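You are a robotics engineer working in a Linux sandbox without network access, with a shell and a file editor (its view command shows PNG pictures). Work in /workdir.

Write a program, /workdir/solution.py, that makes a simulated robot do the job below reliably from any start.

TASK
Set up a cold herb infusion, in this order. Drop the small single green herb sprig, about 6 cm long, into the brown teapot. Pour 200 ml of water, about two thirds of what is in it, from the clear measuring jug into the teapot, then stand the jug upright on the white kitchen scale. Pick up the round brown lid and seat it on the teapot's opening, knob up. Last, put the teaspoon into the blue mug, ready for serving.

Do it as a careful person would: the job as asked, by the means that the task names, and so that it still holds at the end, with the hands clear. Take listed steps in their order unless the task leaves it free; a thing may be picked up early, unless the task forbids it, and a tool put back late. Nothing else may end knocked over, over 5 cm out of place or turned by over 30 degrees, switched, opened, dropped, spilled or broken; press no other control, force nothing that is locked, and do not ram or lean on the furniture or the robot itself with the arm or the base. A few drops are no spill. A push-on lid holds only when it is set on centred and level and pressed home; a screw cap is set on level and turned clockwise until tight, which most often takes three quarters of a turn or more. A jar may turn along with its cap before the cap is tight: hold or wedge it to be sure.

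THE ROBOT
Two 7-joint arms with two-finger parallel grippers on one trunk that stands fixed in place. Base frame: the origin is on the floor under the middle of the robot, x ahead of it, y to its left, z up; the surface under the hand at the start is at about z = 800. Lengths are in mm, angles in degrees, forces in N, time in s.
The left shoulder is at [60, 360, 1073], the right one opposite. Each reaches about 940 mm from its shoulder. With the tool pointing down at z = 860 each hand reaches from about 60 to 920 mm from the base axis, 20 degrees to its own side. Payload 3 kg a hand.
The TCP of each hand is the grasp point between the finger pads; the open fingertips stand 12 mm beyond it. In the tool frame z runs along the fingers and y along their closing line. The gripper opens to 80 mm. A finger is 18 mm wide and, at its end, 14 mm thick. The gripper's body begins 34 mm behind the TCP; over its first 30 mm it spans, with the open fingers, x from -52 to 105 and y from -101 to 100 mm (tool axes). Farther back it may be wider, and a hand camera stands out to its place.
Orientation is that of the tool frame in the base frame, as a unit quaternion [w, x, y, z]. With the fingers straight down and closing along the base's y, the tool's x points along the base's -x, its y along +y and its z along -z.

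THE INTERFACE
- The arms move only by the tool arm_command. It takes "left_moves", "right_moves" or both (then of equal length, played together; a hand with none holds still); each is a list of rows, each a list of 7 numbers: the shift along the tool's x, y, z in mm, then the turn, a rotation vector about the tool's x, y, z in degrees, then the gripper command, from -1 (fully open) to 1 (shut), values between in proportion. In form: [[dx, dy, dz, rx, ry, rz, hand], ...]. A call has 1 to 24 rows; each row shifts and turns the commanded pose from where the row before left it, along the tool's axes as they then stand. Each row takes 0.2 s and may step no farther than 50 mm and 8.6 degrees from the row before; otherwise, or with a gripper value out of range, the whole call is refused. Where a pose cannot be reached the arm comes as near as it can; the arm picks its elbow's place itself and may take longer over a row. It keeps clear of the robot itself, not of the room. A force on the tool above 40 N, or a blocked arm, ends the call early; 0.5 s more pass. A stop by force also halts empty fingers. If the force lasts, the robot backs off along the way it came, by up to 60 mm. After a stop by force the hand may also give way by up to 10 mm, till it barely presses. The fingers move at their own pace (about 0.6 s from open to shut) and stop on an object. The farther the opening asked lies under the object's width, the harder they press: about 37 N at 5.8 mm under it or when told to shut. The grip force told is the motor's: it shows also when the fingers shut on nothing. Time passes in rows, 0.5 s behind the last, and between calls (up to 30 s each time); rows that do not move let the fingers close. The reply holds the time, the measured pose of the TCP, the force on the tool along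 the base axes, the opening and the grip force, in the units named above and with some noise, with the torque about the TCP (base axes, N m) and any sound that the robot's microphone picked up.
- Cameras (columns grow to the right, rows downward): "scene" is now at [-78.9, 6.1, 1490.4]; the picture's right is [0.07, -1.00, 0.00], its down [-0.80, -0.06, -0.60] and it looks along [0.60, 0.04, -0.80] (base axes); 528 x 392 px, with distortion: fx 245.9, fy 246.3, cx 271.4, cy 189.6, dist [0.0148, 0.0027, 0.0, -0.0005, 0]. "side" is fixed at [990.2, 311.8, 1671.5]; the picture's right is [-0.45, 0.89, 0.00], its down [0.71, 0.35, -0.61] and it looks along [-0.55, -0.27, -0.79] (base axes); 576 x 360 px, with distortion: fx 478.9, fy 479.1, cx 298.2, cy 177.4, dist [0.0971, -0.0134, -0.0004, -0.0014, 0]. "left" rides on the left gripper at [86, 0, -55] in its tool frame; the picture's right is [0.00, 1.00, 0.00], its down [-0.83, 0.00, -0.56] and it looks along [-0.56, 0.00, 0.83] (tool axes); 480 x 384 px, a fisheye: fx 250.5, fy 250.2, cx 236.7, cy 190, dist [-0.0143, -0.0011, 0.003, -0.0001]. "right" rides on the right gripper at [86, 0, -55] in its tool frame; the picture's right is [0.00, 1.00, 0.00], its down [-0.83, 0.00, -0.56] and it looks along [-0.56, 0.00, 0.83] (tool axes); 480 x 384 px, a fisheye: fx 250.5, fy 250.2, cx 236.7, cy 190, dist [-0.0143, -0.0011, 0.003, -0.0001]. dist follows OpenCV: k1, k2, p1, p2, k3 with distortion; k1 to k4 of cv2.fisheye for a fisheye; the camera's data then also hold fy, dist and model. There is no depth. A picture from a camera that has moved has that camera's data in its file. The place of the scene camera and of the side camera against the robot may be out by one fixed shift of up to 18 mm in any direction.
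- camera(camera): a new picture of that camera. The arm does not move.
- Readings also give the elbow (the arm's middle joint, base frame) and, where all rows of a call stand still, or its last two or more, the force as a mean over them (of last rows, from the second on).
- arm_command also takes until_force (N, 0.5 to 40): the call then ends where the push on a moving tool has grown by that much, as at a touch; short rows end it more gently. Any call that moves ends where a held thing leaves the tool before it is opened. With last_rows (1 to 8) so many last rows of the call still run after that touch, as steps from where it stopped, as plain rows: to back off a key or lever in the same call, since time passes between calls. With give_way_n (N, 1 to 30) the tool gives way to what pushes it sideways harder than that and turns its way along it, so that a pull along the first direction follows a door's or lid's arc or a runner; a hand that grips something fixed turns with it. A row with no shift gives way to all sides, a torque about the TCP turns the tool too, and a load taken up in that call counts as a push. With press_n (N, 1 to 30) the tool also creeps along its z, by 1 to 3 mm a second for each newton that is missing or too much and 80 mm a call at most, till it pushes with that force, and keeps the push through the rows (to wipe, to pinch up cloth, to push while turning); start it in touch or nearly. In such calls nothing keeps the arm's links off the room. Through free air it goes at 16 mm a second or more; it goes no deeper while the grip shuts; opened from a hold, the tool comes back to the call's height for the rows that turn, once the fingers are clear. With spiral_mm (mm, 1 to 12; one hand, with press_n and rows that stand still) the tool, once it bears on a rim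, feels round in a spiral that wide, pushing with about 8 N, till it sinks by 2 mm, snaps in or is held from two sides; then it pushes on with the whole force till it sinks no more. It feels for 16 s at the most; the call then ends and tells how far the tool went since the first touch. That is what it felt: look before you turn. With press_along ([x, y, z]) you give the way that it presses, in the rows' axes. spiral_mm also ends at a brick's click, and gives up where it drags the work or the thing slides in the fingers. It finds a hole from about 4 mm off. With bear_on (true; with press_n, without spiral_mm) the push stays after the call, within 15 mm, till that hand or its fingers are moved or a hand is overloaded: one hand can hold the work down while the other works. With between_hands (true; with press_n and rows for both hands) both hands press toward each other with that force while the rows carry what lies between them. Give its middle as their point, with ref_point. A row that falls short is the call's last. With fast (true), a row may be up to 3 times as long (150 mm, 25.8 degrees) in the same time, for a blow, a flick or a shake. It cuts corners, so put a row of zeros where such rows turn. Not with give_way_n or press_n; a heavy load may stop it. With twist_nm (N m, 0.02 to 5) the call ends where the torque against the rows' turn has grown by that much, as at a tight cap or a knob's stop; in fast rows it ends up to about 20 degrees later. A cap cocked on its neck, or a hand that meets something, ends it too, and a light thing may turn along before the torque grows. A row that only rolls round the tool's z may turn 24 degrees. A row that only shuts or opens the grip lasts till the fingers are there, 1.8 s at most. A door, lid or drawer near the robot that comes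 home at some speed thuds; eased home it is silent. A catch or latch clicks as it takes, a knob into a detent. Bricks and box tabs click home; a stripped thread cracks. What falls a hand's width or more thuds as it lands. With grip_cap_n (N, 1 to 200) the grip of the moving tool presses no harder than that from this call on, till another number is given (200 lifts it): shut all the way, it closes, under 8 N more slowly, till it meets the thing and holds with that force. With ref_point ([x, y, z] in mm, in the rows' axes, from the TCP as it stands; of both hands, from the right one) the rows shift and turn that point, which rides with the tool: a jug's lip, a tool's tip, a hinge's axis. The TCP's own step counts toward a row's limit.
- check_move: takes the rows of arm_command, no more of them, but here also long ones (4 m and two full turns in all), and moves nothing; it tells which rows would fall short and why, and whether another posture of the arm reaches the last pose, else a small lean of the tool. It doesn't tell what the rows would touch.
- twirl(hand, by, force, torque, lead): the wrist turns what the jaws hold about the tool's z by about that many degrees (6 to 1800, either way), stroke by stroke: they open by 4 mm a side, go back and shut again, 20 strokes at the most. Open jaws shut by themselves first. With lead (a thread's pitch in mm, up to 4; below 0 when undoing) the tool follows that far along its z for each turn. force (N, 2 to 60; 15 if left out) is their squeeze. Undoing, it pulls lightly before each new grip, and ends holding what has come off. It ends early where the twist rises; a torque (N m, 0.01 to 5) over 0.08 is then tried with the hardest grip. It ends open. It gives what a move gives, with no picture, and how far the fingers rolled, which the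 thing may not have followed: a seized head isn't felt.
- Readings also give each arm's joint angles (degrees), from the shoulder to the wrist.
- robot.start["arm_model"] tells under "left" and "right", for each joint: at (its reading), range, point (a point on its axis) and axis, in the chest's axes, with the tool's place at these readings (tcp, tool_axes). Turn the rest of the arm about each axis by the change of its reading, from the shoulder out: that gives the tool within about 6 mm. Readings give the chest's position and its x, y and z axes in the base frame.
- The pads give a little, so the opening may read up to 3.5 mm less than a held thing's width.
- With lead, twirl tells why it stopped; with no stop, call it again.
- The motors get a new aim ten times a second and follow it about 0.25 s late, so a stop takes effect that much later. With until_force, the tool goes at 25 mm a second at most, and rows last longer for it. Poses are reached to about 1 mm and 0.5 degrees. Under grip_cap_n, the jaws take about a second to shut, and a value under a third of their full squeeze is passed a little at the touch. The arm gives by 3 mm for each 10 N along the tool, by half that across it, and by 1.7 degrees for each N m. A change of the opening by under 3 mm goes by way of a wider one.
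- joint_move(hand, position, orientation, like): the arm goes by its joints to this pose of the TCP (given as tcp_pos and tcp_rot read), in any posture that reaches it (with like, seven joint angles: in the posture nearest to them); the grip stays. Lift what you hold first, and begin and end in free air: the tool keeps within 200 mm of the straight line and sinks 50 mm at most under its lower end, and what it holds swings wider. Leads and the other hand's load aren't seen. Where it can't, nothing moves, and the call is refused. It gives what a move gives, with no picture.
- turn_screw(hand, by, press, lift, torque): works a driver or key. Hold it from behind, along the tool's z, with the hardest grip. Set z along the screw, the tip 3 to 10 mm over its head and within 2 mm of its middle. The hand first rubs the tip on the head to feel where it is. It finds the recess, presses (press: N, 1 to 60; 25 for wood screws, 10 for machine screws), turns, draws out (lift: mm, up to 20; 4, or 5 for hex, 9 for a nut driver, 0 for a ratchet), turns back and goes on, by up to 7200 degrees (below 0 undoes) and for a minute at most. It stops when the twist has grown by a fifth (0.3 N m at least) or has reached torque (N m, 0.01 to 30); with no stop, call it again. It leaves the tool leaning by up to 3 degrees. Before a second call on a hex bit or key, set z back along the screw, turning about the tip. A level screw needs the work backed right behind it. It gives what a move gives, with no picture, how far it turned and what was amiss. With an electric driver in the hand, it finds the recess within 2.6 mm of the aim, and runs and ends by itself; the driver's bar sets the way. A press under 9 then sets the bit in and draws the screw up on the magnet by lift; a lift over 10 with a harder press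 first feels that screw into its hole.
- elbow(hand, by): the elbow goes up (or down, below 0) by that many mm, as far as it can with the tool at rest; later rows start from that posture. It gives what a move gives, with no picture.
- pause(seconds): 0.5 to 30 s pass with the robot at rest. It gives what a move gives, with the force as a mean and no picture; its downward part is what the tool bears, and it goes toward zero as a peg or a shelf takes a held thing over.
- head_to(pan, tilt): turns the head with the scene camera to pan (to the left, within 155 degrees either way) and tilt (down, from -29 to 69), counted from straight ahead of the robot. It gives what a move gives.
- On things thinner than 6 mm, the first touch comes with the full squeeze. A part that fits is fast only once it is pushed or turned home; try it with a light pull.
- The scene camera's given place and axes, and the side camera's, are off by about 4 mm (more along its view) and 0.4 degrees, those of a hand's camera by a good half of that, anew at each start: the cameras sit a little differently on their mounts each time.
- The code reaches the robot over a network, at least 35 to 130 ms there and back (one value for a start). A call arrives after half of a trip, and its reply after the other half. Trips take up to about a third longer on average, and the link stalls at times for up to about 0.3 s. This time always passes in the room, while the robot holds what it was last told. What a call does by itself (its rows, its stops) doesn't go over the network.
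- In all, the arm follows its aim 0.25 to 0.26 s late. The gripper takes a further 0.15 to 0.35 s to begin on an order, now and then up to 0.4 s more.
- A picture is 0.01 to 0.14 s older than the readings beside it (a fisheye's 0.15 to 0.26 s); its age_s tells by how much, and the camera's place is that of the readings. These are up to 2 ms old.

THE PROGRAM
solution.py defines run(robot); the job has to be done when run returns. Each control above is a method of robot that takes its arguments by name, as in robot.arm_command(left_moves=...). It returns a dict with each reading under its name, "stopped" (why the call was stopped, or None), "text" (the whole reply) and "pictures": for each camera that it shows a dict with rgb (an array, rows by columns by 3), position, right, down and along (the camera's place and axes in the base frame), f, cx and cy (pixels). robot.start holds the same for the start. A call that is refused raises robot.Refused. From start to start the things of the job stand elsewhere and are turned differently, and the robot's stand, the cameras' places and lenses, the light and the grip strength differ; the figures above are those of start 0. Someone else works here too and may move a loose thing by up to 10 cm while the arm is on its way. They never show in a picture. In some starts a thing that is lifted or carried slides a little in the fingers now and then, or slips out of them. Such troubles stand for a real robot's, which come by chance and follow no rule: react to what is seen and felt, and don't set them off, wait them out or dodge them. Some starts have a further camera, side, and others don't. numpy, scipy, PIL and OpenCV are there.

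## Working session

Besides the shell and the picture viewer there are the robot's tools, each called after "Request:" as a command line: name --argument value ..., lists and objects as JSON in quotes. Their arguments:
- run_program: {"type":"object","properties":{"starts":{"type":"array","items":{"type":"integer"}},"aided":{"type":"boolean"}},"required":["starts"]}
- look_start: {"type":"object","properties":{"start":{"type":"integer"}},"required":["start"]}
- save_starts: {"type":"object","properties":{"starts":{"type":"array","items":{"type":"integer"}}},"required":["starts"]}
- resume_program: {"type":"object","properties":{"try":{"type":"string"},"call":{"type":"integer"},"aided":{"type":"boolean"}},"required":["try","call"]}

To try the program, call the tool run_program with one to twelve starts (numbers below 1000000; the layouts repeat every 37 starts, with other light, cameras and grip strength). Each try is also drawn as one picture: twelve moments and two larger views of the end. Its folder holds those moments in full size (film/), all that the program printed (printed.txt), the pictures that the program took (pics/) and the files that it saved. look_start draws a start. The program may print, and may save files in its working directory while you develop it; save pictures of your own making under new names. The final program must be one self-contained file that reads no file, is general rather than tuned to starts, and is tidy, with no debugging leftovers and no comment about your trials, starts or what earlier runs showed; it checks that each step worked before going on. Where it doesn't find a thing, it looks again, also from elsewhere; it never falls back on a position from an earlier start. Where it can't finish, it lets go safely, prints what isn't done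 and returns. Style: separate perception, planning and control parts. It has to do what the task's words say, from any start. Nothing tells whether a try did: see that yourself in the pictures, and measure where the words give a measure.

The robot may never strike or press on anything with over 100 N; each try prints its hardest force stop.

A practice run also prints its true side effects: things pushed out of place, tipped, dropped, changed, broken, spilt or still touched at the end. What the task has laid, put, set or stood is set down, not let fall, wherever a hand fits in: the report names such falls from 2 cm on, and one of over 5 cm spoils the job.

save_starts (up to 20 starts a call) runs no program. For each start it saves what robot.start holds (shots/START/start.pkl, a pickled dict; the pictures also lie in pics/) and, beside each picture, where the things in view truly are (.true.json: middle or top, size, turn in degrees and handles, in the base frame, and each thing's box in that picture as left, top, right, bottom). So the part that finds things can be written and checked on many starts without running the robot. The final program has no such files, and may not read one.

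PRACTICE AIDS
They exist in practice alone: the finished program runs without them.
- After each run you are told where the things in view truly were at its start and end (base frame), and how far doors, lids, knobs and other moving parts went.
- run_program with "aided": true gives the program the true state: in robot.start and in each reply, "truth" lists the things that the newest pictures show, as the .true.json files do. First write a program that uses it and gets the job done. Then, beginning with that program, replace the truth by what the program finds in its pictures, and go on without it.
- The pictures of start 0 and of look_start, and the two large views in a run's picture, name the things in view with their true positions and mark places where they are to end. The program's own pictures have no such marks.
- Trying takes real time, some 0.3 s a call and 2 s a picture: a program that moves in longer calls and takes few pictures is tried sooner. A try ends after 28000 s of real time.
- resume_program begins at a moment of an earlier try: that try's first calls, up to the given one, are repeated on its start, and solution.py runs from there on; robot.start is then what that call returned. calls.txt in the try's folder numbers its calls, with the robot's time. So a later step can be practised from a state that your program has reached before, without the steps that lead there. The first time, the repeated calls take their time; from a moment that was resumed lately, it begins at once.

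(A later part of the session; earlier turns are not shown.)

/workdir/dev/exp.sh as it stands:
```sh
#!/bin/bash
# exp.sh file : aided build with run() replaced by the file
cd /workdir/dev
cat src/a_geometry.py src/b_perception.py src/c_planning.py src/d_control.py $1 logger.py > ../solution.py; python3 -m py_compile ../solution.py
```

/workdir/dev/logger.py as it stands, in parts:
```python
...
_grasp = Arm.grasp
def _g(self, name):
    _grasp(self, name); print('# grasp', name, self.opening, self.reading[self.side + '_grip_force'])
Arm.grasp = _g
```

```bash
cd /workdir/dev; cat src/d_control.py
```

```text
# ======================================================================================
# Control
# ======================================================================================

# Places of the TCP for looking at the whole table: x, y to the arm's own side, and the tool's lean.
SURVEY_Z, STEREO_BASE = TABLE_Z + 360, 60.0
SURVEYS = (((490, 290, 16), (680, 170, 0)), ((470, 130, 16), (660, 340, 8)))
HOME, PARKING = (500, 420, 16), (430, 640, 16)
ATTEMPTS = 8
GRIP_WIDTHS = {"sprig": (2, 50), "jug": (2, 7), "handle": (7, 14), "lid": (15, 23), "spoon": (1.2, 33)}
EMPTY_WIDTH = 0.8


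class Setback(Exception):
    """A step did not go as planned, and may be tried again."""


class GiveUp(Exception):
    """The job cannot be finished."""


def required(plan, trouble):
    if plan is None:
        raise Setback(trouble)
    return plan


# What a hand holds, the pose that puts it back, the width with which it was taken up and the opening that frees it.
Load = namedtuple("Load", "name rest width opening")


def play(paths, **options):
    """Sends each arm's poses as rows that run together. Returns why the robot stopped early, or None."""
    arms = list(paths)
    paths = [np.vstack([arm.anchor, paths[arm]]) for arm in arms]
    for first in range(0, len(paths[0]) - 1, 24):
        parts = {arm: path[first:first + 25] for arm, path in zip(arms, paths)}
        moves = {arm.side + "_moves": arm.rows(part) for arm, part in parts.items()}
        reading = arms[0].robot.arm_command(**moves, **options)
        stopped = reading["stopped"]
        for arm, part in parts.items():
            arm.reading, arm.aim = reading, part[len(part) // 2]
            arm.highest = max(arm.highest, part[:, 2].max())
            stopped = stopped or arm.falls_short(part[-1])
        if stopped:
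            for arm in arms:
                arm.aim = arm.anchor = arm.measured()
            return stopped
    for arm, path in zip(arms, paths):
        arm.aim = arm.anchor = path[-1]
    return None


class Arm:
    """One arm with its gripper and camera. aim is the pose that it was last told to take, and anchor the
    best guess at the robot's own commanded pose, from which the next rows count."""

    def __init__(self, robot, side):
        self.robot, self.side = robot, side
        self.reading = start = robot.start
        self.chain = Chain(start["arm_model"][side], np.array(start["chest position"]), np.array(start["chest axes"]))
        self.aim = np.zeros(7)
        self.aim = self.anchor = self.measured()
        self.asked_opening = self.opening
        self.load, self.highest = None, TABLE_Z     # what the hand holds, and how high it has carried that
        self.tried = []                             # the grasps that it has set out for
        self.home = self.high_pose(*HOME)
        self.home_joints = self.chain.follow(self.joints, subdivide(np.array([[self.aim, self.home]]), 30, 10))[2][0]

    @property
    def joints(self):
        return np.array(self.reading[self.side + "_joint angles"])

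    @property
    def opening(self):
        return self.reading[self.side + "_grip_width"]

    def measured(self):
        w, x, y, z = self.reading[self.side + "_tcp_rot"]
        axes = Rotation.from_quat([x, y, z, w]).as_matrix()
        return make_pose(self.reading[self.side + "_tcp_pos"], spin_of(axes, self.aim[3]), axes)

    def high_pose(self, x, y, lean):
        return make_pose((x, y if self.side == "left" else -y, SURVEY_Z), 0, turn(Y, lean) @ DOWN)

    def rows(self, path):
        axes = tool_axes(path)
        back = axes[:-1].swapaxes(1, 2)
        shifts = (back @ np.diff(path[:, :3], axis=0)[..., None])[..., 0]
        turns = Rotation.from_matrix(back @ axes[1:]).as_rotvec(degrees=True)
        grip = np.clip(1 - self.asked_opening / 40, -1, 1)
        return np.column_stack([shifts, turns, np.full(len(shifts), grip)]).tolist()

    def play(self, poses, **options):
        stopped = play({self: poses}, **options)
        self.anchor = (self.aim + self.measured()) / 2
        return stopped

    def falls_short(self, pose):
        """Says so if the arm is not at the pose, even after a moment to catch up."""
        for _ in range(3):
            if np.linalg.norm(self.measured()[:3] - pose[:3]) < 8:
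                return None
            self.reading = self.robot.pause(seconds=0.5)
        return "it falls short of its pose"

    def path(self, keys, step, turn_step):
        return subdivide(np.array([self.anchor, *keys]), step, turn_step)

    def check_load(self):
        if self.load and self.opening < EMPTY_WIDTH:
            name, self.load = self.load.name, None
            raise Setback(f"the {name} is no longer in the hand")

    def move(self, *keys, step=40.0, turn_step=8.0, **options):
        """Goes through the key poses, and checks that it got there with what it holds."""
        stopped = self.play(self.path(keys, step, turn_step), **options)
        self.check_load()
        if stopped:
            raise Setback(f"the {self.side} arm stopped ({stopped})")

    def lower(self, pose):
        """A slow move that gives up at any touch."""
        self.move(pose, step=5, until_force=6)

    def touch(self, pose, force=4.0, step=2.0):
        """Creeps towards the pose until the hand feels a touch. Tells whether it did."""
        stopped = self.play(self.path([pose], step, 2), until_force=force)
        self.check_load()
        return stopped is not None

    def preset(self, opening):
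        """Lets the fingers go to this opening during the next move."""
        self.asked_opening = opening

    def grasp(self, name, rest=None):
        """Shuts the fingers, and checks that they hold something of the right width."""
        rest, opening = self.aim if rest is None else rest, self.asked_opening
        self.preset(0)
        self.play([self.anchor] * 3)
        width, (least, most) = self.opening, GRIP_WIDTHS[name]
        if not least <= width <= most:
            self.release(opening)
            raise Setback(f"the fingers missed the {name}: they shut to {width} mm")
        self.load, self.highest = Load(name, rest, width, opening), rest[2]

    def release(self, opening):
        self.load = None
        self.preset(opening)
        self.play([self.anchor] * 3)

    def set_down(self, rest):
        """Carries the load to where rest has it on the table, lowers it until it touches and lets go."""
        if np.hypot(*(self.aim - rest)[:2]) > 15:
            high = self.highest + 15        # it may hang lower in the fingers by now
            self.move(at_height(self.aim, high), at_height(rest, high), step=18, turn_step=5)
        self.move(at_height(rest, np.clip(self.aim[2], rest[2], rest[2] + 45)), step=18, turn_step=5)
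        self.touch(rest, step=2.5)
        self.release(self.load.opening)

    def wait(self, seconds):
        self.reading = self.robot.pause(seconds=seconds)
        self.check_load()

    def rise(self, z=TRAVEL_Z, step=25.0):
        if self.aim[2] < z:
            self.move(at_height(self.aim, z), step=step)

    def withdraw(self):
        """Up out of the way. Fingers that lie level may be in the jug's handle, so they first back out."""
        if tool_axes(self.aim)[2, 2] > -0.5:
            free = shifted(self.aim, 4 * Z)
            away = at_height(backed_off(free, WRIST_ROOM), max(free[2], TRAVEL_Z))
            self.play(self.path([free, backed_off(free, HANDLE_CLAMP.entry), away], 8, 8))
        for z, step in ((TRAVEL_Z, 15), (TRAVEL_Z + 115, 35)):
            if self.aim[2] < z:
                self.play(self.path([at_height(self.aim, z)], step, 8))
        if tool_axes(self.aim)[2, 2] > -0.5:
            self.play(self.path([self.home], 40, 8))

    def go_home(self):
        """Back to the first posture, which also clears any drift of the elbow."""
        if np.allclose(self.aim, self.home):
            return
        self.withdraw()
        self.preset(80)
        x, y, z, w = Rotation.from_matrix(tool_axes(self.home)).as_quat()
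        try:
            self.reading = self.robot.joint_move(hand=self.side, position=self.home[:3].tolist(),
                                                 orientation=[w, x, y, z], like=self.home_joints.tolist())
            self.aim = self.anchor = self.home
            if self.reading["stopped"]:
                self.aim = self.anchor = self.measured()
        except self.robot.Refused:
            self.play(self.path([self.home], 40, 8))

    def park(self):
        """Further out than home, so that the other arm has the whole table."""
        parking = self.high_pose(*PARKING)
        if not np.allclose(self.aim, parking):
            self.go_home()
            self.move(parking)

    def picture(self):
        """A picture is a little older than its readings, so the arm first comes to rest."""
        self.wait(0.5)
        return Picture(self.robot.camera(camera=self.side)["pictures"][self.side], self.measured(), self.opening)


class BothHands:
    """The two hands that have taken hold of the standing jug. They move as one."""

    def __init__(self, left, right, stance):
        self.robot = left.robot
        self.holds = {left: POUR_PINCH.as_taken(left.measured(), stance),
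                      right: HANDLE_CLAMP.as_taken(right.measured(), stance)}
        self.trail = [stance]       # the stances passed so far

    def play(self, stances, step, turn_step, **options):
        path = subdivide(np.array(stances), step, turn_step)
        paths = {arm: hold.poses(path) for arm, hold in self.holds.items()}
        stopped = play(paths, **options)
        if not stopped:
            return path[-1], None
        misses = sum(np.linalg.norm(poses[:, :3] - arm.aim[:3], axis=1) for arm, poses in paths.items())
        return path[np.argmin(misses)], stopped

    def can_follow(self, way):
        """Asks the robot whether both arms get through the stances without meeting each other."""
        path = np.vstack([np.linspace(start, end, 4)[1:] for start, end in zip(way, way[1:])])
        moves = {arm.side + "_moves": arm.rows(np.vstack([arm.anchor, hold.poses(path)]))
                 for arm, hold in self.holds.items()}
        return not any("fall short" in key for key in self.robot.check_move(**moves))

    def check_grips(self):
        """A grip that has changed gets a moment to settle."""
        for arm in self.holds:
            if abs(arm.opening - arm.load.width) > 2:
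                arm.wait(2)
            if abs(arm.opening - arm.load.width) > 2:
                raise Setback(f"the grip on the {arm.load.name} has changed")

    def move(self, stance, step=15.0, turn_step=3.0):
        reached, stopped = self.play([self.trail[-1], stance], step, turn_step)
        self.trail.append(reached)
        if stopped:
            raise Setback(f"the arms stopped with the jug ({stopped})")
        self.check_grips()

    def put_back(self):
        """Back along the way that the jug came."""
        start = self.trail[0]
        above = raised(start, min(start[2] + 15, self.trail[-1][2]))
        stopped = self.play([*self.trail[:0:-1], above], 15, 3)[1]
        if stopped:
            raise Setback(f"the arms stopped on the way back ({stopped})")
        self.play([above, start], 2, 1, until_force=12)


class Job:
    """The steps of the job, each with a check of its result."""

    def __init__(self, robot):
        self.left, self.right = self.arms = Arm(robot, "left"), Arm(robot, "right")
        self.arm = self.left    # the one at work
        self.things = {}        # where each thing stands, or stood before it was picked up
        self.clutter = None
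        self.placed = set()     # what has been let go of at its goal, and what it rests on
        self.attempt = 0        # how often the present step has failed
        self.final_tilt, self.poured = FINAL_TILT, False

    # ---- Looking ---------------------------------------------------------------------

    def survey(self, *needed):
        """Finds the things and the clutter from above; looks from elsewhere if one is missing."""
        kept = {name: thing for name, thing in self.things.items() if name in self.placed}
        pictures = []
        for spots in SURVEYS:
            for arm in self.arms:
                arm.go_home()
            for arm in self.arms:
                for (x, y, lean), further in product(spots, (0, STEREO_BASE)):
                    arm.move(arm.high_pose(x + further, y, lean))
                    pictures.append(arm.picture())
                arm.move(arm.home)
            found = {name: locate(name, pictures[::2]) for name in BULK if name not in self.placed}
            self.things = {**kept, **{name: thing for name, thing in found.items() if thing}}
            missing = [name for name in needed if name not in self.things]
            if not missing:
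                self.clutter = Clutter(pictures, self.things)
                return
        raise GiveUp("cannot find the " + " or the ".join(missing))

    def sight(self, name, picture):
        return required(locate(name, [picture], self.things[name]), f"the {name} is no longer where it was")

    def confirm(self, name, picture):
        """Measures a thing once more, and checks that it has stayed in its place."""
        seen = self.sight(name, picture)
        moved, slant = seen.distance_to(self.things[name]), seen.distance_to(Thing(*picture.position[:2]))
        if moved > 10 + 0.05 * slant:       # a slanting view is less exact
            raise Setback(f"the {name} is {moved:.0f} mm from where it was")
        return seen

    def spin_for(self, arm, name, lookout, near, unlike=None):
        spin = plan_spin(arm, self.obstacles(), lambda spin: [lookout(self.things[name], spin)], near, unlike)
        return required(spin, f"there is no room to look at the {name}")

    def follow(self, arm, name, lookout, **pace):
        """Goes to the lookout pose for a thing and measures it, again if it was not where expected."""
        for _ in range(4):
            before = self.things[name]
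            arm.move(lookout(before), **pace)
            self.things[name] = self.sight(name, arm.picture())
            if self.things[name].distance_to(before) < 12:
                return self.things[name]
        raise Setback(f"the {name} does not stay in one place")

    def inspect(self, arm, name, lookout, judge, near=None):
        """Judges a result at a thing from a lookout, and from a second side if the first does not show it."""
        thing, spin = self.things[name], None
        arm.preset(70)
        for _ in range(2):
            spin = self.spin_for(arm, name, lookout, arm.aim[3] if near is None else near, unlike=spin)
            arm.move(lookout(thing, spin))
            picture = arm.picture()
            seen = thing if name in self.placed else locate(name, [picture], thing)
            verdict = seen and judge(picture, seen)
            if verdict:
                return verdict
< truncated lines 333-391 >
... arm.load:
                        arm.set_down(arm.load.rest if where_it_was else at_height(arm.aim, arm.load.rest[2]))
                except Setback as why:
                    print(f"While putting a thing back: {why}.")
            if arm.load:
                arm.release(arm.load.opening)
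            arm.go_home()

    def over_pot(self, arm, low_z, beyond):
        """Carries what the hand holds to the teapot and measures its mouth. Returns the hand's spin."""
        pot = self.things["teapot"]
        arm.rise(TRAVEL_Z + 15)
        spin = plan_spin(arm, self.obstacles("teapot"), near=arm.aim[3], path=lambda spin: [
            pot_lookout(pot, spin, beyond), *(make_pose((pot.x, pot.y, z), spin) for z in (TRAVEL_Z, low_z))])
        required(spin, "the teapot is out of reach")
        self.follow(arm, "teapot", lambda pot: pot_lookout(pot, spin, beyond), step=18)
        return spin

    # ---- The sprig -------------------------------------------------------------------

    def jug_blocks_sprig(self):
        """Whether the full jug leaves no grasp of the sprig, or only a poor one that keeps failing."""
        def best_merit(*without):
            grasp = plan_sprig_grasp(self.arms, self.obstacles("sprig", *without), self.things["sprig"])
            return grasp.merit if grasp else -np.inf

        crowded = best_merit()
        return (crowded == -np.inf or self.attempt >= 3) and best_merit("jug") > crowded + 0.5

    def drop_sprig(self):
        self.survey("sprig", "teapot")
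        if self.jug_blocks_sprig():
            self.measure_jug()
            obstacles = self.obstacles("jug")
            spots = spots_aside(self.left, obstacles, self.things["sprig"], keep_away=True)
            self.shift_jug(with_room(obstacles, [np.r_[spot, self.things["jug"].yaw, 0.0] for spot in spots]))
            self.survey("sprig", "teapot")
        arm, hold = self.pick("sprig", plan_sprig_grasp, self.arms)
        self.lift(arm, hold)
        release_z = TABLE_Z + POT_HEIGHT - 2
        spin, pot = self.over_pot(arm, release_z, beyond=0), self.things["teapot"]
        arm.move(make_pose((pot.x, pot.y, release_z + 40), spin), step=25)
        arm.lower(make_pose((pot.x, pot.y, release_z), spin))
        arm.release(40)
        self.placed.add("sprig")
        arm.move(shifted(arm.aim, 35 * Z), step=12)
        arm.rise()

    def sprig_is_done(self):
        if self.inspect(self.arm, "teapot", pot_lookout, sprig_is_in):
            self.placed.add("sprig")
        elif "sprig" in self.placed:
            # It was let go inside the mouth, so it can only be out of sight in there unless it shows elsewhere.
            self.placed.remove("sprig")
            self.survey("teapot")
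            if "sprig" not in self.things:
                self.placed.add("sprig")
        if "sprig" in self.placed:
            self.things.pop("sprig", None)
        return "sprig" in self.placed

    # ---- The water -------------------------------------------------------------------

    def measure_jug(self):
        """Looking at the jug from two opposite sides cancels the camera's error."""
        arm, jug = self.use(self.left), self.things["jug"]
        spin = plan_spin(arm, self.obstacles(), near=-90, path=lambda spin: [
            jug_lookout(jug, spin + further) for further in (0, 60, 120, 180)])
        required(spin, "there is no room to look at the jug")
        first = self.follow(arm, "jug", lambda jug: jug_lookout(jug, spin))
        arm.move(jug_lookout(first, spin + 180))
        second = self.confirm("jug", arm.picture())
        yaw = first.yaw + wrap(second.yaw - first.yaw) / 2
        self.things["jug"] = Thing((first.x + second.x) / 2, (first.y + second.y) / 2, yaw)

    def pinch_jug(self, hold, stance):
        arm = self.left
        *way, grasp = hold.approach(stance)
        arm.preset(hold.opening)
        arm.move(*way)
        if "jug" not in self.placed:
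            self.confirm("jug", arm.picture())
        arm.move(grasp, step=4, until_force=4)
        arm.grasp("jug")

    def carry_jug(self, route):
        """Takes the pinched jug along the route, up to the point over its end. If the jug sinks in the
        fingers and catches on something, the hand stops before it pushes that away."""
        lifted, *way = route.hold.poses(route.stances[1:-1])
        self.left.move(lifted, step=12)
        self.left.move(*way, step=12, turn_step=5, until_force=3)

    def let_go_of_jug(self, route):
        """Lowers the jug onto what is under it, and draws the fingers out."""
        arm, end = self.left, route.stances[-1]
        rest = route.hold.poses(end)
        arm.move(at_height(rest, min(arm.aim[2], rest[2] + 35)), step=12)
        if not arm.touch(shifted(rest, -6 * Z), step=2):
            raise Setback("the jug met nothing to stand on")
        arm.release(route.hold.opening)
        self.things["jug"] = Thing(*end[[0, 1, 3, 2]])
        arm.move(backed_off(arm.aim, route.hold.entry), step=15)
        arm.rise(TRAVEL_Z + 40)

    def shift_jug(self, goals):
        route = required(plan_jug_shift(self.left, self.obstacles("jug"), self.things["jug"], goals),
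                         "there is no room to shift the jug")
        self.pinch_jug(route.hold, route.stances[0])
        self.carry_jug(route)
        self.let_go_of_jug(route)
        self.placed.discard("jug")

    def pours_from_here(self):
        jug = self.things["jug"]
        starts = [] if "jug" in self.placed else [standing(jug._replace(yaw=wrap(jug.yaw + 180) - 180))]
        return plan_pours(self.arms, self.obstacles("jug"), starts, self.things["teapot"])

    def make_ready_to_pour(self):
        """Shifts the jug to where both hands can take it, if need be. Returns the ways to pour from there."""
        pours = self.pours_from_here()
        if pours and pours[0].margin >= 10 and pours[0].clearance >= 8 and self.attempt < 3:
            return pours
        places = pouring_places(self.arms, self.obstacles("jug"), self.things["teapot"])
        self.shift_jug(places[min(self.attempt, len(places) // 2):])        # another place after each failure
        self.measure_jug()
        return required(self.pours_from_here() or None, "there is no way to pour from where the jug stands")

    def clamp_handle(self, stance):
        """The gap in the handle is narrow. If the fingers touch its side, they try again a little aside."""
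        arm = self.right
        *way, before, grasp = HANDLE_CLAMP.approach(stance)
        arm.preset(HANDLE_CLAMP.opening)
        arm.move(*way)
        arm.lower(before)
        for aside in (0, 2, -2, 4, -4):
            shift = aside * heading(stance[3])
            arm.move(shifted(before, shift), step=8)
            if not arm.touch(shifted(grasp, shift), force=3.5):
                return arm.grasp("handle")
            arm.move(shifted(before, shift), step=8)
        raise Setback("the fingers do not pass through the jug's handle")

    def pour(self, start, yaws):
        """Lifts the jug with both hands, tips it in stages and puts it back."""
        hands, pot = BothHands(self.left, self.right, start), self.things["teapot"]
        yaw = required(next((yaw for yaw in yaws if hands.can_follow(pouring_way(start, pot, yaw))), None),
                       "the arms cannot take the jug to the teapot together")
        try:
            hands.move(raised(start, CARRY_Z), step=12)
            hands.move(short_of_pouring(pot, yaw))
            self.confirm("teapot", self.left.picture())
            for tilt in (0, 20, 40, 52):
                hands.move(pouring(pot, yaw, tilt))
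            for tilt in (62, 68, self.final_tilt):      # gently while the water runs
                hands.move(pouring(pot, yaw, tilt), turn_step=0.5)
            self.left.wait(4)
            self.poured = True
        finally:
            hands.put_back()
        self.right.release(HANDLE_CLAMP.opening)
        self.right.park()

    def stand_jug(self, start):
        arm, scale = self.left, self.things["scale"]
        route = required(plan_jug_stand(arm, self.obstacles("scale"), POUR_PINCH, start, scale),
                         "there is no way to the scale")
        self.carry_jug(route)
        self.confirm("scale", arm.picture())
        self.let_go_of_jug(route)

    def pour_water(self):
        self.survey("jug", "teapot", "scale")
        arm = self.use(self.left)
        for name, lookout in (("scale", table_lookout), ("teapot", pot_lookout)):
            if name not in self.placed:
                spin = self.spin_for(arm, name, lookout, near=0)
                self.follow(arm, name, lambda thing: lookout(thing, spin))
        arm.move(make_pose((*self.things["jug"][:2], TRAVEL_Z + 80), arm.aim[3]))
        if "jug" not in self.placed:
            self.measure_jug()
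        if self.poured:
            scale = self.things["scale"]
            self.shift_jug([on_scale(scale, scale.yaw + further) for further in (0, 60, -60, 120, -120)])
        else:
            pours = self.make_ready_to_pour()
            start = pours[0].start
            self.pinch_jug(POUR_PINCH, start)
            self.clamp_handle(start)
            self.pour(start, [pour.yaw for pour in pours])
            self.stand_jug(start)
        self.placed |= {"jug", "scale"}

    def water_is_done(self):
        """The scale tells how much is left in the jug. If that is too much, the next pour goes steeper."""
        if not (self.poured and "jug" in self.placed):
            return False
        weight = self.inspect(self.left, "scale", display_lookout, read_scale, near=self.things["scale"].yaw)
        if not weight:
            print("The jug was felt to stand on the scale, but the display cannot be read.")
            return True
        print(f"The scale shows {weight} g: about {200 + FINAL_WEIGHT - weight} ml have left the jug.")
        if weight > FINAL_WEIGHT + WEIGHT_TOLERANCE:
            # A new pinch may hold the jug a little differently, so the tilt is made up only in part.
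            self.final_tilt += min(0.5 * (weight - FINAL_WEIGHT) / GRAMS_PER_DEGREE, 1.0)
            self.poured = False
        return self.poured

    # ---- The lid ---------------------------------------------------------------------

    def seat_lid(self):
        self.survey("lid", "teapot")
        if self.is_cramped("lid", plan_lid_grasp, self.arms, clearance=3):
            arm, hold = self.pick("lid", plan_lid_shift, self.arms)
            self.lift(arm, hold)
            self.set_aside(arm, hold, arm, lid_grip)
            self.survey("lid", "teapot")
        arm, hold = self.pick("lid", plan_lid_grasp, self.arms)
        seat_z = TABLE_Z + LID_SEAT_HEIGHT + hold.place[2]
        # The same camera measures the lid in the hand and the mouth, so that its own error cancels.
        offset = (hold.place + lid_slip(arm.picture(), hold)) * (1, 1, 0) @ hold.axes
        self.lift(arm, hold)
        spin, pot = self.over_pot(arm, seat_z, beyond=52), self.things["teapot"]
        seat = make_pose(np.array([pot.x, pot.y, seat_z]) + turn(Z, spin) @ DOWN @ offset, spin)
        arm.move(shifted(seat, 30 * Z), step=25)
        if not arm.touch(shifted(seat, -8 * Z), force=6):
            raise Setback("the lid met no teapot")
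        if arm.aim[2] > seat_z + 5:
            raise Setback(f"the lid stops {arm.aim[2] - seat_z:.0f} mm above its seat")
        arm.release(44)
        self.things["lid"] = pot._replace(z=TABLE_Z + LID_SEAT_HEIGHT)
        self.placed |= {"lid", "teapot"}
        arm.rise()

    def lid_is_done(self):
        if "lid" in self.placed and not self.inspect(self.arm, "teapot", pot_lookout, mouth_is_shut):
            self.placed -= {"lid", "teapot"}
        return "lid" in self.placed

    # ---- The spoon -------------------------------------------------------------------

    def take_spoon(self, planner, arms):
        arm, hold = self.pick("spoon", planner, arms)
        hold = Hold(hold.place * (1, 0, 1), hold.axes)      # the fingers have centred it
        self.lift(arm, hold)
        return arm, hold

    def serve_spoon(self):
        self.survey("spoon", "mug")
        arm = self.left if self.things["mug"].y > 0 else self.right
        if self.is_cramped("spoon", plan_spoon_grasp, [arm], clearance=9):
            self.set_aside(*self.take_spoon(plan_spoon_shift, self.arms), arm, spoon_grip)
            self.survey("spoon", "mug")
        _, hold = self.take_spoon(plan_spoon_grasp, [arm])
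        spin = self.spin_for(arm, "mug", mug_lookout, near=arm.aim[3])
        mug = self.follow(arm, "mug", lambda mug: mug_lookout(mug, spin), step=25)
        path = plan_spoon_stand(arm, self.obstacles("mug"), mug, hold)
        if path is None:
            self.set_aside(arm, hold, arm, spoon_grip)
            raise Setback("the spoon could not go into the mug as it was held")
        high, entry, low = path
        arm.move(high, entry, step=20)
        if arm.touch(low, force=2.5, step=3) and arm.aim[2] > low[2] + 10:
            raise Setback(f"the spoon stops {arm.aim[2] - low[2]:.0f} mm above the mug's floor")
        arm.release(15)
        self.placed.add("spoon")
        del self.things["spoon"]
        arm.move(shifted(arm.aim, 70 * Z), step=8)
        arm.rise(TRAVEL_Z + 40)

    def spoon_is_done(self):
        if "spoon" in self.placed and not self.inspect(self.arm, "mug", rim_lookout, spoon_is_in):
            self.placed.remove("spoon")
        return "spoon" in self.placed

    # ---- The whole job ---------------------------------------------------------------

    def guarded(self, action):
        """The action's result, or None after a setback."""
        try:
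            return action()
        except Setback as why:
            print(f"Setback: {why}.")
            self.recover()
            return None

    def accomplish(self, step, is_done):
        done = False
        for self.attempt in range(ATTEMPTS):
            if done is not None:        # if only the check was cut short, only the check is repeated
                self.guarded(step)
            done = self.guarded(is_done)
            if done:
                return
        raise GiveUp(f"{ATTEMPTS} attempts did not do it")


def run(robot):
    job = Job(robot)
    steps = [("the sprig into the teapot", job.drop_sprig, job.sprig_is_done),
             ("200 ml of water into the teapot and the jug onto the scale", job.pour_water, job.water_is_done),
             ("the lid onto the teapot", job.seat_lid, job.lid_is_done),
             ("the teaspoon into the mug", job.serve_spoon, job.spoon_is_done)]
    try:
        while steps:
            job.accomplish(*steps[0][1:])
            steps.pop(0)
        print("All four steps are done.")
    except Exception as why:        # whatever stops the job, the hands still let go safely
        print(f"Stopping: {why}. Not done: " + "; ".join(step[0] for step in steps) + ".")
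    job.recover()
```

```bash
cd /workdir/dev; sed -n 330,395p src/d_control.py; sed -i 's/^def _g(self, name):/def _g(self, name, **k):/; s/    _grasp(self, name); print/    _grasp(self, name, **k); print/' logger.py; tail -4 logger.py; ./exp.sh exp_tight.py; echo "TAIL = 900" >> ../solution.py
```

```text
            verdict = seen and judge(picture, seen)
            if verdict:
                return verdict
        return False

    def obstacles(self, *without):
        without = {*without, *(arm.load.name for arm in self.arms if arm.load)}
        return Obstacles({name: thing for name, thing in self.things.items() if name not in without}, self.clutter)

    def use(self, arm):
        self.arm = arm
        (self.right if arm is self.left else self.left).park()
        return arm

    # ---- Picking up and putting back -------------------------------------------------

    def pick(self, name, planner, arms):
        """Grasps a thing that lies on the table, looking again at each stage on the way to it."""
        no_room = f"there is no room to grasp the {name}"
        first = required(planner(arms, self.obstacles(name), self.things[name]), no_room)
        arm = self.use(first.arm)
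        arm.preset(first.opening)
        spin = plan_spin(arm, self.obstacles(name), near=first.way[0, 3],
                         path=lambda spin: [table_lookout(self.things[name], spin), *first.way[:3]])
        required(spin, f"there is no room to look at the {name}")
        planned_for = self.follow(arm, name, lambda thing: table_lookout(thing, spin))
        grasp = planner([arm], self.obstacles(name), planned_for)
        arm.tried.append((grasp or first).way[-1])
        arm.preset(required(grasp, no_room).opening)
        arm.move(*grasp.way[:2])
        arm.lower(grasp.way[2])
        thing = planned_for if grasp.hidden else self.confirm(name, arm.picture())
        look, near, pose = shifted(grasp.way[2:], thing.point((0, 0, 0)) - planned_for.point((0, 0, 0)))
        arm.lower(near)
        if arm.touch(shifted(pose, 4 * Z), force=3, step=1) or arm.touch(pose, force=3, step=0.5):
            arm.move(shifted(arm.aim, 0.6 * Z))
        arm.grasp(name, rest=at_height(look, arm.aim[2]))
        back, pose = turn(Z, -planned_for.yaw), arm.measured()
        arm.move(near, look, step=12)
        return arm, Hold(back @ (pose[:3] - thing.point((0, 0, 0))), back @ tool_axes(pose))

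    def lift(self, arm, hold):
        arm.move(*plan_lift(arm, self.obstacles(), hold), step=18)

    def is_cramped(self, name, planner, arms, clearance):
        """Whether the planner's grasp has too little room. Each failure asks for more."""
        grasp, spare = planner(arms, self.obstacles(name), self.things[name]), 3 * self.attempt
        return not grasp or grasp.hidden or grasp.clearance < clearance + spare or grasp.margin < 4 + spare

    def set_aside(self, arm, hold, taker, grip):
        """Sets what the arm has lifted down in a free place, where the taker can grip it better."""
        rest = plan_rest(arm, self.obstacles(), hold, taker, grip)
        arm.set_down(required(rest, f"there is no free place for the {arm.load.name}"))

    def recover(self):
        """Puts back what the hands hold and takes them out of the way."""
        if self.left.load and self.right.load:      # the jug needs only one of them for that
            self.right.release(self.right.load.opening)
        for arm in sorted((self.right, self.left), key=lambda arm: arm.load is not None):
            for where_it_was in (True, False):
                try:
                    if arm.load:
                        arm.set_down(arm.load.rest if where_it_was else at_height(arm.aim, arm.load.rest[2]))
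                except Setback as why:
                    print(f"While putting a thing back: {why}.")
            if arm.load:
_grasp = Arm.grasp
def _g(self, name, **k):
    _grasp(self, name, **k); print('# grasp', name, self.opening, self.reading[self.side + '_grip_force'])
Arm.grasp = _g
```

```bash
cd /workdir/dev; sed -n 1,330p src/c_planning.py
```

```text
# ======================================================================================
# Planning
# ======================================================================================

TRAVEL_Z = TABLE_Z + 200        # TCP height at which the fingers pass over all of the job's things
ELBOW_STRAIGHT = 27.0           # reading of the fourth joint at full stretch
GOOD_MARGIN, LEAST_MARGIN = 18.0, 2.0   # distance from the joint limits
DEXTERITY_DEGREES = 500.0       # turns the arm's manipulability into such a distance
TIP_GAP = 2.2                   # the fingertips close this far above the table
EDGE_ROOM = 160.0               # things are best carried this far in from the table's edge


class Chain:
    """Kinematics of one arm. Like the robot, it follows a path with the least joint motion."""

    def __init__(self, model, chest, chest_axes):
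        self.zero = np.array(model["at"])
        self.limits = np.array(model["range"])
        self.limits[3, 0] = ELBOW_STRAIGHT
        self.points = np.array(model["point"]) @ chest_axes + chest
        axes = np.array(model["axis"]) @ chest_axes
        self.axes = axes / np.linalg.norm(axes, axis=1, keepdims=True)
        self.tcp = np.array(model["tcp"]) @ chest_axes + chest
        self.tool = (np.array(model["tool_axes"]) @ chest_axes).T

    def forward(self, joints):
        """TCP position, tool axes and each joint's point and axis, for postures (n, 7)."""
        rotation, shift = np.tile(np.eye(3), (len(joints), 1, 1)), np.zeros((len(joints), 3))
        points, axes = [], []
        for point, axis, angle in zip(self.points, self.axes, (joints - self.zero).T):
            points.append(rotation @ point + shift)
            axes.append(rotation @ axis)
            rotation = rotation @ Rotation.from_rotvec(angle[:, None] * axis, degrees=True).as_matrix()
            shift = points[-1] - rotation @ point
        return rotation @ self.tcp + shift, rotation @ self.tool, np.stack(points, 1), np.stack(axes, 1)

    def follow(self, joints, poses):
        """Tracks paths (n, m, 7). Returns each path's least distance from a joint limit or a singular
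        posture (negative if it is out of reach), the joints' points at every pose, and the last postures."""
        joints = np.tile(np.asarray(joints, float), (len(poses), 1))
        margin, trace = np.full(len(poses), np.inf), []
        for goal, goal_axes in zip(poses[..., :3].swapaxes(0, 1), tool_axes(poses).swapaxes(0, 1)):
            for _ in range(3):
                tcp, tool, points, axes = self.forward(joints)
                twist = Rotation.from_matrix(goal_axes @ tool.swapaxes(1, 2)).as_rotvec()
                error = np.hstack([(goal - tcp) / 1000, twist])
                jacobian = np.concatenate([np.cross(axes, (tcp[:, None] - points) / 1000), axes], 2)
                gram = jacobian.swapaxes(1, 2) @ jacobian + 1e-4 * np.eye(6)
                step = (jacobian @ np.linalg.solve(gram, error[..., None]))[..., 0]
                joints += np.clip(np.degrees(step), -25, 25)
            room = np.minimum(joints - self.limits[:, 0], self.limits[:, 1] - joints).min(1)
            room = np.minimum(room, DEXTERITY_DEGREES * np.sqrt(np.linalg.det(gram)))
            missed = np.linalg.norm(goal - tcp, axis=1)
            margin = np.minimum(margin, np.where(missed > 10, np.minimum(room, -missed), room))
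            trace.append(points)
        return margin, np.stack(trace, 1), joints


HAND_BODY = np.vstack([
    grid_points((-21, 0, 21), np.linspace(-101, 101, 15), (-35,)),
    grid_points((-24, 24), np.linspace(-93, 93, 10), (-51,)),
    grid_points((-27, 27), np.linspace(-103, 103, 11), (-68,)),
    grid_points((-29, 29), np.linspace(-91, 91, 8), (-89,)),
    grid_points((-32, 32), np.linspace(-104, 104, 9), (-110,)),
    grid_points((-18, 0, 18), (-103, 103), (-50, -68, -88, -110)),
    grid_points((-52,), (-18, 0, 18), (-46, -82)),
    grid_points((55,), (0,), (-78,)),
    grid_points((76, 94, 110), (-18, 0, 18), (-52, -80)),
    *[48 * heading(np.arange(0, 360, 45)) + z * Z for z in (-140, -165, -190, -215, -240)],
])
JUG_BODY = np.vstack([
    *[np.interp(z, (0, JUG_HEIGHT), (JUG_FOOT, JUG_RIM)) * heading(np.arange(0, 360, 20)) + z * Z
      for z in np.linspace(0, JUG_HEIGHT, 6)],
    25 * heading(np.arange(0, 360, 45)),
    [JUG_LIP, (0, 0, 0), (100, 0, 30), (101, 0, 55), (101, 0, 80), (101, 0, 105), (100, 0, 130)],
])


def finger_points(opening):
    return np.vstack([grid_points((-9, 9), (-opening / 2 - out, opening / 2 + out), (z,))
                      for out, z in ((14, FINGERTIP), (17, -6), (27, -25))])


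def foot_points(name):
    """Points round a thing's foot, in its own axes."""
    return np.vstack([radius * heading(np.arange(0, 360, 45)) + (along, across, 0)
                      for along, across, radius, *_ in BULK[name]])


class Obstacles:
    """Distances to the known things and to the clutter. The room under an overhang counts as taken, unless
    reach_under is set."""

    def __init__(self, things, clutter, reach_under=False):
        self.things, self.clutter = things, clutter
        self.cylinders = [(*thing.point((along, across, height)), radius,
                           thing.z + underside[0] if underside and reach_under else -np.inf)
                          for name, thing in things.items()
                          for along, across, radius, height, *underside in BULK[name]]

    def distance(self, points):
        points = points.astype(np.float32)
        nearest = self.clutter.distance(points)
        for x, y, top, radius, bottom in np.float32(self.cylinders):
            beside = np.hypot(points[..., 0] - x, points[..., 1] - y) - radius
            beyond = np.maximum(points[..., 2] - top, bottom - points[..., 2])
            apart = np.hypot(np.maximum(beside, 0), np.maximum(beyond, 0))
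            nearest = np.minimum(nearest, apart + np.minimum(np.maximum(beside, beyond), 0))
        return nearest

    def edge_risk(self, places):
        """How near places are to the table's edge: 1 over it, 0 where a thing that falls would stay on the table."""
        return np.maximum(1 - (np.asarray(places)[..., 0] - self.clutter.table_edge) / EDGE_ROOM, 0)

    def clearance(self, poses, points):
        """Least distance of points that ride with the tool, (k, 3) or (n, k, 3), on paths (n, m, 7)."""
        points = np.broadcast_to(points, (len(poses), *np.shape(points)[-2:]))
        least = []
        for batch in np.array_split(np.arange(len(poses)), 1 + len(poses) // 40):
            placed = points[batch, None] @ tool_axes(poses[batch]).swapaxes(-1, -2) + poses[batch, :, None, :3]
            least.append(self.distance(placed).min(axis=(1, 2)))
        return np.concatenate(least)


Rating = namedtuple("Rating", "margin clearance")


def rate(arm, paths, obstacles, opening):
    """Joint margin and clearance of the arm on each path (n, keys, 7), starting where it is now. A path that
    is out of reach has no clearance."""
    paths = np.asarray(paths)
    poses = subdivide(np.concatenate([np.tile(arm.aim, (len(paths), 1, 1)), paths], 1), 60, 20)
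    margin, joints, _ = arm.chain.follow(arm.joints, poses)
    clearance = np.full(len(paths), -np.inf)
    ok = margin >= LEAST_MARGIN
    if ok.any():
        poses, wrist, elbow = poses[ok], joints[ok][:, :, 5], joints[ok][:, :, 3]
        forearm = np.stack([wrist + share * (elbow - wrist) for share in (0, 0.25, 0.5)], 2)
        lowest = (poses[..., 2:3] + tool_axes(poses)[..., 2, :] @ HAND_BODY.T).min(axis=(1, 2))
        clearance[ok] = np.min([obstacles.clearance(poses, np.vstack([HAND_BODY, finger_points(opening)])),
                                obstacles.distance(forearm).min(axis=(1, 2)) - 80,
                                2 * (lowest - TABLE_Z)], axis=0)
    return Rating(margin, clearance)


def rate_with_load(arm, paths, obstacles, opening, holds, body, carried):
    """Like rate, also for the held thing's body between the keys given by the slice carried."""
    paths = np.array(paths)
    margin, clearance = rate(arm, paths, obstacles, opening)
    ok = np.isfinite(clearance)
    if ok.any():
        points = np.array([(body - hold.place) @ hold.axes for hold in holds])[ok]
        room = obstacles.clearance(subdivide(paths[ok, carried], 30, 15), points)
        clearance[ok] = np.minimum(clearance[ok], 2 * room)     # a load is meant to come close to its goal
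    return Rating(margin, clearance)


def merit(rating, good_clearance):
    """At most 2, for a path with plenty of room; it falls ever faster as room runs out."""
    shortfall = (np.clip(1 - rating.margin / GOOD_MARGIN, 0, None) ** 2 / 2
                 + np.clip(1 - rating.clearance / good_clearance, 0, None) ** 2 * 2)
    return 2 - shortfall


def best_of(options, merits, rating):
    """The option of most merit among those that are in reach and touch nothing, or None."""
    merits = np.where(rating.clearance > 0, merits, -np.inf)
    return options[np.argmax(merits)] if np.isfinite(merits.max()) else None


def spins_like(spin, period=360):
    """All spins that equal the given one, up to the period, and that a wrist might reach."""
    return np.arange((spin + 290) % period - 290, 290, period)


def held_pose(place, axes, hold, near_spin):
    """Tool pose that puts a held thing at place with the given axes."""
    tool = axes @ hold.axes
    return make_pose(place + axes @ hold.place, spin_of(tool, near_spin), tool)


# ---- Looking -------------------------------------------------------------------------

def viewpoint(target, distance, spin):
    """Pose from which the hand camera sees the target from nearly above, in the free middle of its picture."""
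    axes = turn(Z, spin) @ turn(Y, 12) @ DOWN
    sight = turn(Z, spin) @ turn(Y, -8) @ -Z
    return make_pose(target - distance * sight - axes @ HAND_CAMERA, spin, axes)


def table_lookout(thing, spin):
    return viewpoint(thing.point((0, 0, 0)), 290, spin)


def jug_lookout(jug, spin):
    return viewpoint(jug.point((0, 0, 100)), 265, spin)


def pot_lookout(pot, spin, beyond=52.0):
    """Pose from which the camera sees the whole mouth; the hand stands beyond it by enough to look past the lid."""
    return make_pose(np.array([pot.x, pot.y, TRAVEL_Z + 15]) + beyond * heading(spin), spin)


def mug_lookout(mug, spin):
    """Pose from which the camera sees the mug beside the held spoon."""
    return make_pose(np.array([mug.x, mug.y, TRAVEL_Z + 50]) + 45 * heading(spin) + 85 * heading(spin + 90), spin)


def rim_lookout(mug, spin):
    return viewpoint(mug.point((0, 0, MUG_HEIGHT)), 260, spin)


def display_lookout(scale, spin):
    return viewpoint(scale.point(DISPLAY_MIDDLE), 270, spin)


def plan_spin(arm, obstacles, path, near, unlike=None):
    """The spin with which the arm has most room on path(spin); preferably near one spin and unlike another."""
    spins = np.arange(-180, 181, 15)
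    paths = np.array([path(spin) for spin in spins])
    rating = rate(arm, paths, obstacles, arm.opening if arm.load else arm.asked_opening)
    merits = merit(rating, 40) - np.abs(spins - near) / 3000
    if arm.load:
        merits -= 0.2 * obstacles.edge_risk(paths[:, 0]) ** 2
    if unlike is not None:
        merits -= 0.5 * (np.abs(wrap(spins - unlike)) < 60)
    return best_of(spins, merits, rating)


# ---- Grasping and setting aside ------------------------------------------------------

Grasp = namedtuple("Grasp", "arm way opening merit margin clearance hidden")


def way_in(pose, sideways=False):
    """The poses down to a grasp. At the third the hand looks once more, and from the fourth it feels its way.
    Sideways, a leaning hand gets under an overhang."""
    look, near = shifted(pose, 60 * Z), shifted(pose, 20 * Z)
    if sideways:
        ahead = tool_axes(pose)[:, 2] * (1, 1, 0)
        look, near = shifted(pose, 35 * Z - 70 * ahead / np.linalg.norm(ahead)), shifted(pose, 6 * Z)
    return [at_height(look, TRAVEL_Z + 30), at_height(look, TRAVEL_Z - 20), look, near, pose]


def blocked_view(obstacles, ways):
    """For each way in, how far (0 to 1) the obstacles cut into the hand's last look at the thing."""
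    cameras = ways[:, 2, :3] + tool_axes(ways[:, 2]) @ HAND_CAMERA
    shares = np.linspace(0.2, 0.8, 7)[:, None]
    sights = cameras + shares[..., None] * (ways[:, -1, :3] - cameras)
    return np.clip(1 - obstacles.distance(sights) / (LID_RADIUS * shares), 0, 1).max(0)


def low_grip(spot, pitch, spin, gap):
    """Tool pose with the fingertips astride a spot of the table, leaning by pitch about their closing line."""
    axes = turn(Z, spin) @ turn(Y, pitch) @ DOWN
    depth = -(finger_points(0) @ axes[2]).min()
    return make_pose(spot - 8 * axes[:, 2] * (1, 1, 0) + (depth + gap) * Z, spin, axes)


def better_grasp(grasps):
    return max(filter(None, grasps), key=lambda grasp: grasp.merit, default=None)


def best_way_in(arm, obstacles, options, opening, good_clearance, sideways):
    """The arm's best of the options (pose, penalty). One that it has tried before counts for less."""
    ways = np.array([way_in(pose, sideways) for pose, _ in options])
    obstacles = Obstacles(obstacles.things, obstacles.clutter, reach_under=sideways)
    rating = rate(arm, subdivide(ways, 15, 20) if sideways else ways, obstacles, opening)
    hidden, poses = blocked_view(obstacles, ways), ways[:, -1]
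    repeats = sum(np.abs(poses - pose).max(1) < 25 for pose in arm.tried)
    effort = np.abs(poses[:, 3] - arm.aim[3]) / 3000 + np.linalg.norm(poses[:, :3] - arm.chain.points[0], axis=1) / 5000
    merits = (merit(rating, good_clearance) - [penalty for _, penalty in options]
              - 0.6 * hidden - 0.3 * repeats - 0.2 * sideways - effort)
    k = best_of(range(len(ways)), merits, rating)
    if k is None:
        return None
    return Grasp(arm, ways[k], opening, merits[k], rating.margin[k], rating.clearance[k], hidden[k] > 0.5)


def best_grasp(arms, obstacles, options, opening, good_clearance=22.0):
    """The best of the options for any of the arms, from above if there is room for that."""
    grasp = better_grasp(best_way_in(arm, obstacles, options, opening, good_clearance, False) for arm in arms)
    leaning = [(pose, penalty) for pose, penalty in options if np.linalg.norm(pose[4:]) > 25]
    if not leaning or grasp and grasp.clearance > 8:
        return grasp
    return better_grasp([grasp, *(best_way_in(arm, obstacles, leaning, opening, good_clearance, True) for arm in arms)])


def plan_sprig_grasp(arms, obstacles, sprig):
    """Best upright, square to the stem and at its middle. Leaning fingertips are low only at one corner and may
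    climb onto a leaf, and fingers that shut nearly along the stem may flick it away: these are for tight places."""
    grasp = None
    for places, skews, opening in (((0,), (-15, 0, 15), 54), ((0,), (-75, -60, -45, -30, 30, 45, 60, 75, 90), 76),
                                   ((-14, 14), (-30, 0, 30), 54)):
        options = [(low_grip(sprig.point((along, 0, 0)), pitch, spin, 0 if pitch else TIP_GAP),
                    (skew / 70) ** 2 + (abs(skew) > 45) + 0.7 * (pitch != 0) + (pitch / 120) ** 2 + abs(along) / 30)
                   for along, skew, pitch in product(places, skews, range(-45, 46, 15))
                   for spin in spins_like(sprig.yaw + skew, 180)]
        grasp = better_grasp([grasp, best_grasp(arms, obstacles, options, opening)])
        if grasp and grasp.merit > 1.7:
            break
    return grasp


def lid_grip(lid, spin, pitch=0):
    """Tool pose with the fingertips astride the lid's knob."""
    axes = turn(Z, spin) @ turn(Y, pitch) @ DOWN
    return make_pose(lid.point((0, 0, LID_HEIGHT - 2)) - 5 * axes[:, 2] * (1, 1, 0), spin, axes)


def plan_lid_grasp(arms, obstacles, lid):
    """An upright grasp, from which the lid can be seated."""
    return best_grasp(arms, obstacles, [(lid_grip(lid, spin), 0) for spin in range(-210, 211, 15)], opening=44)


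def plan_lid_shift(arms, obstacles, lid):
    """Any grasp that lifts the lid out of a tight place."""
    options = [(lid_grip(lid, spin, pitch), (pitch / 80) ** 2)
               for spin, pitch in product(range(-210, 211, 15), range(-45, 46, 15))]
    return best_grasp(arms, obstacles, options, opening=38)


def plan_lift(arm, obstacles, hold):
    """Poses that take the held thing up, and in from the table's edge as far as there is room."""
    inward = min(EDGE_ROOM * obstacles.edge_risk(arm.aim), 100)
    shifts = [np.array([share * inward, share * inward * aside, 30]) for share in (0, 0.5, 1) for aside in (0, -1, 1)]
    paths = np.array([[arm.aim, pose, at_height(pose, TRAVEL_Z + 25)] for pose in map(shifted, [arm.aim] * 9, shifts)])
    rating = rate_with_load(arm, paths, obstacles, arm.opening, [hold] * 9, foot_points(arm.load.name), slice(3))
    free = (rating.clearance > 25) & (rating.margin > 5)
    costs = obstacles.edge_risk(paths[:, 1]) + np.abs(paths[:, 1, 1] - arm.aim[1]) / 1000
```

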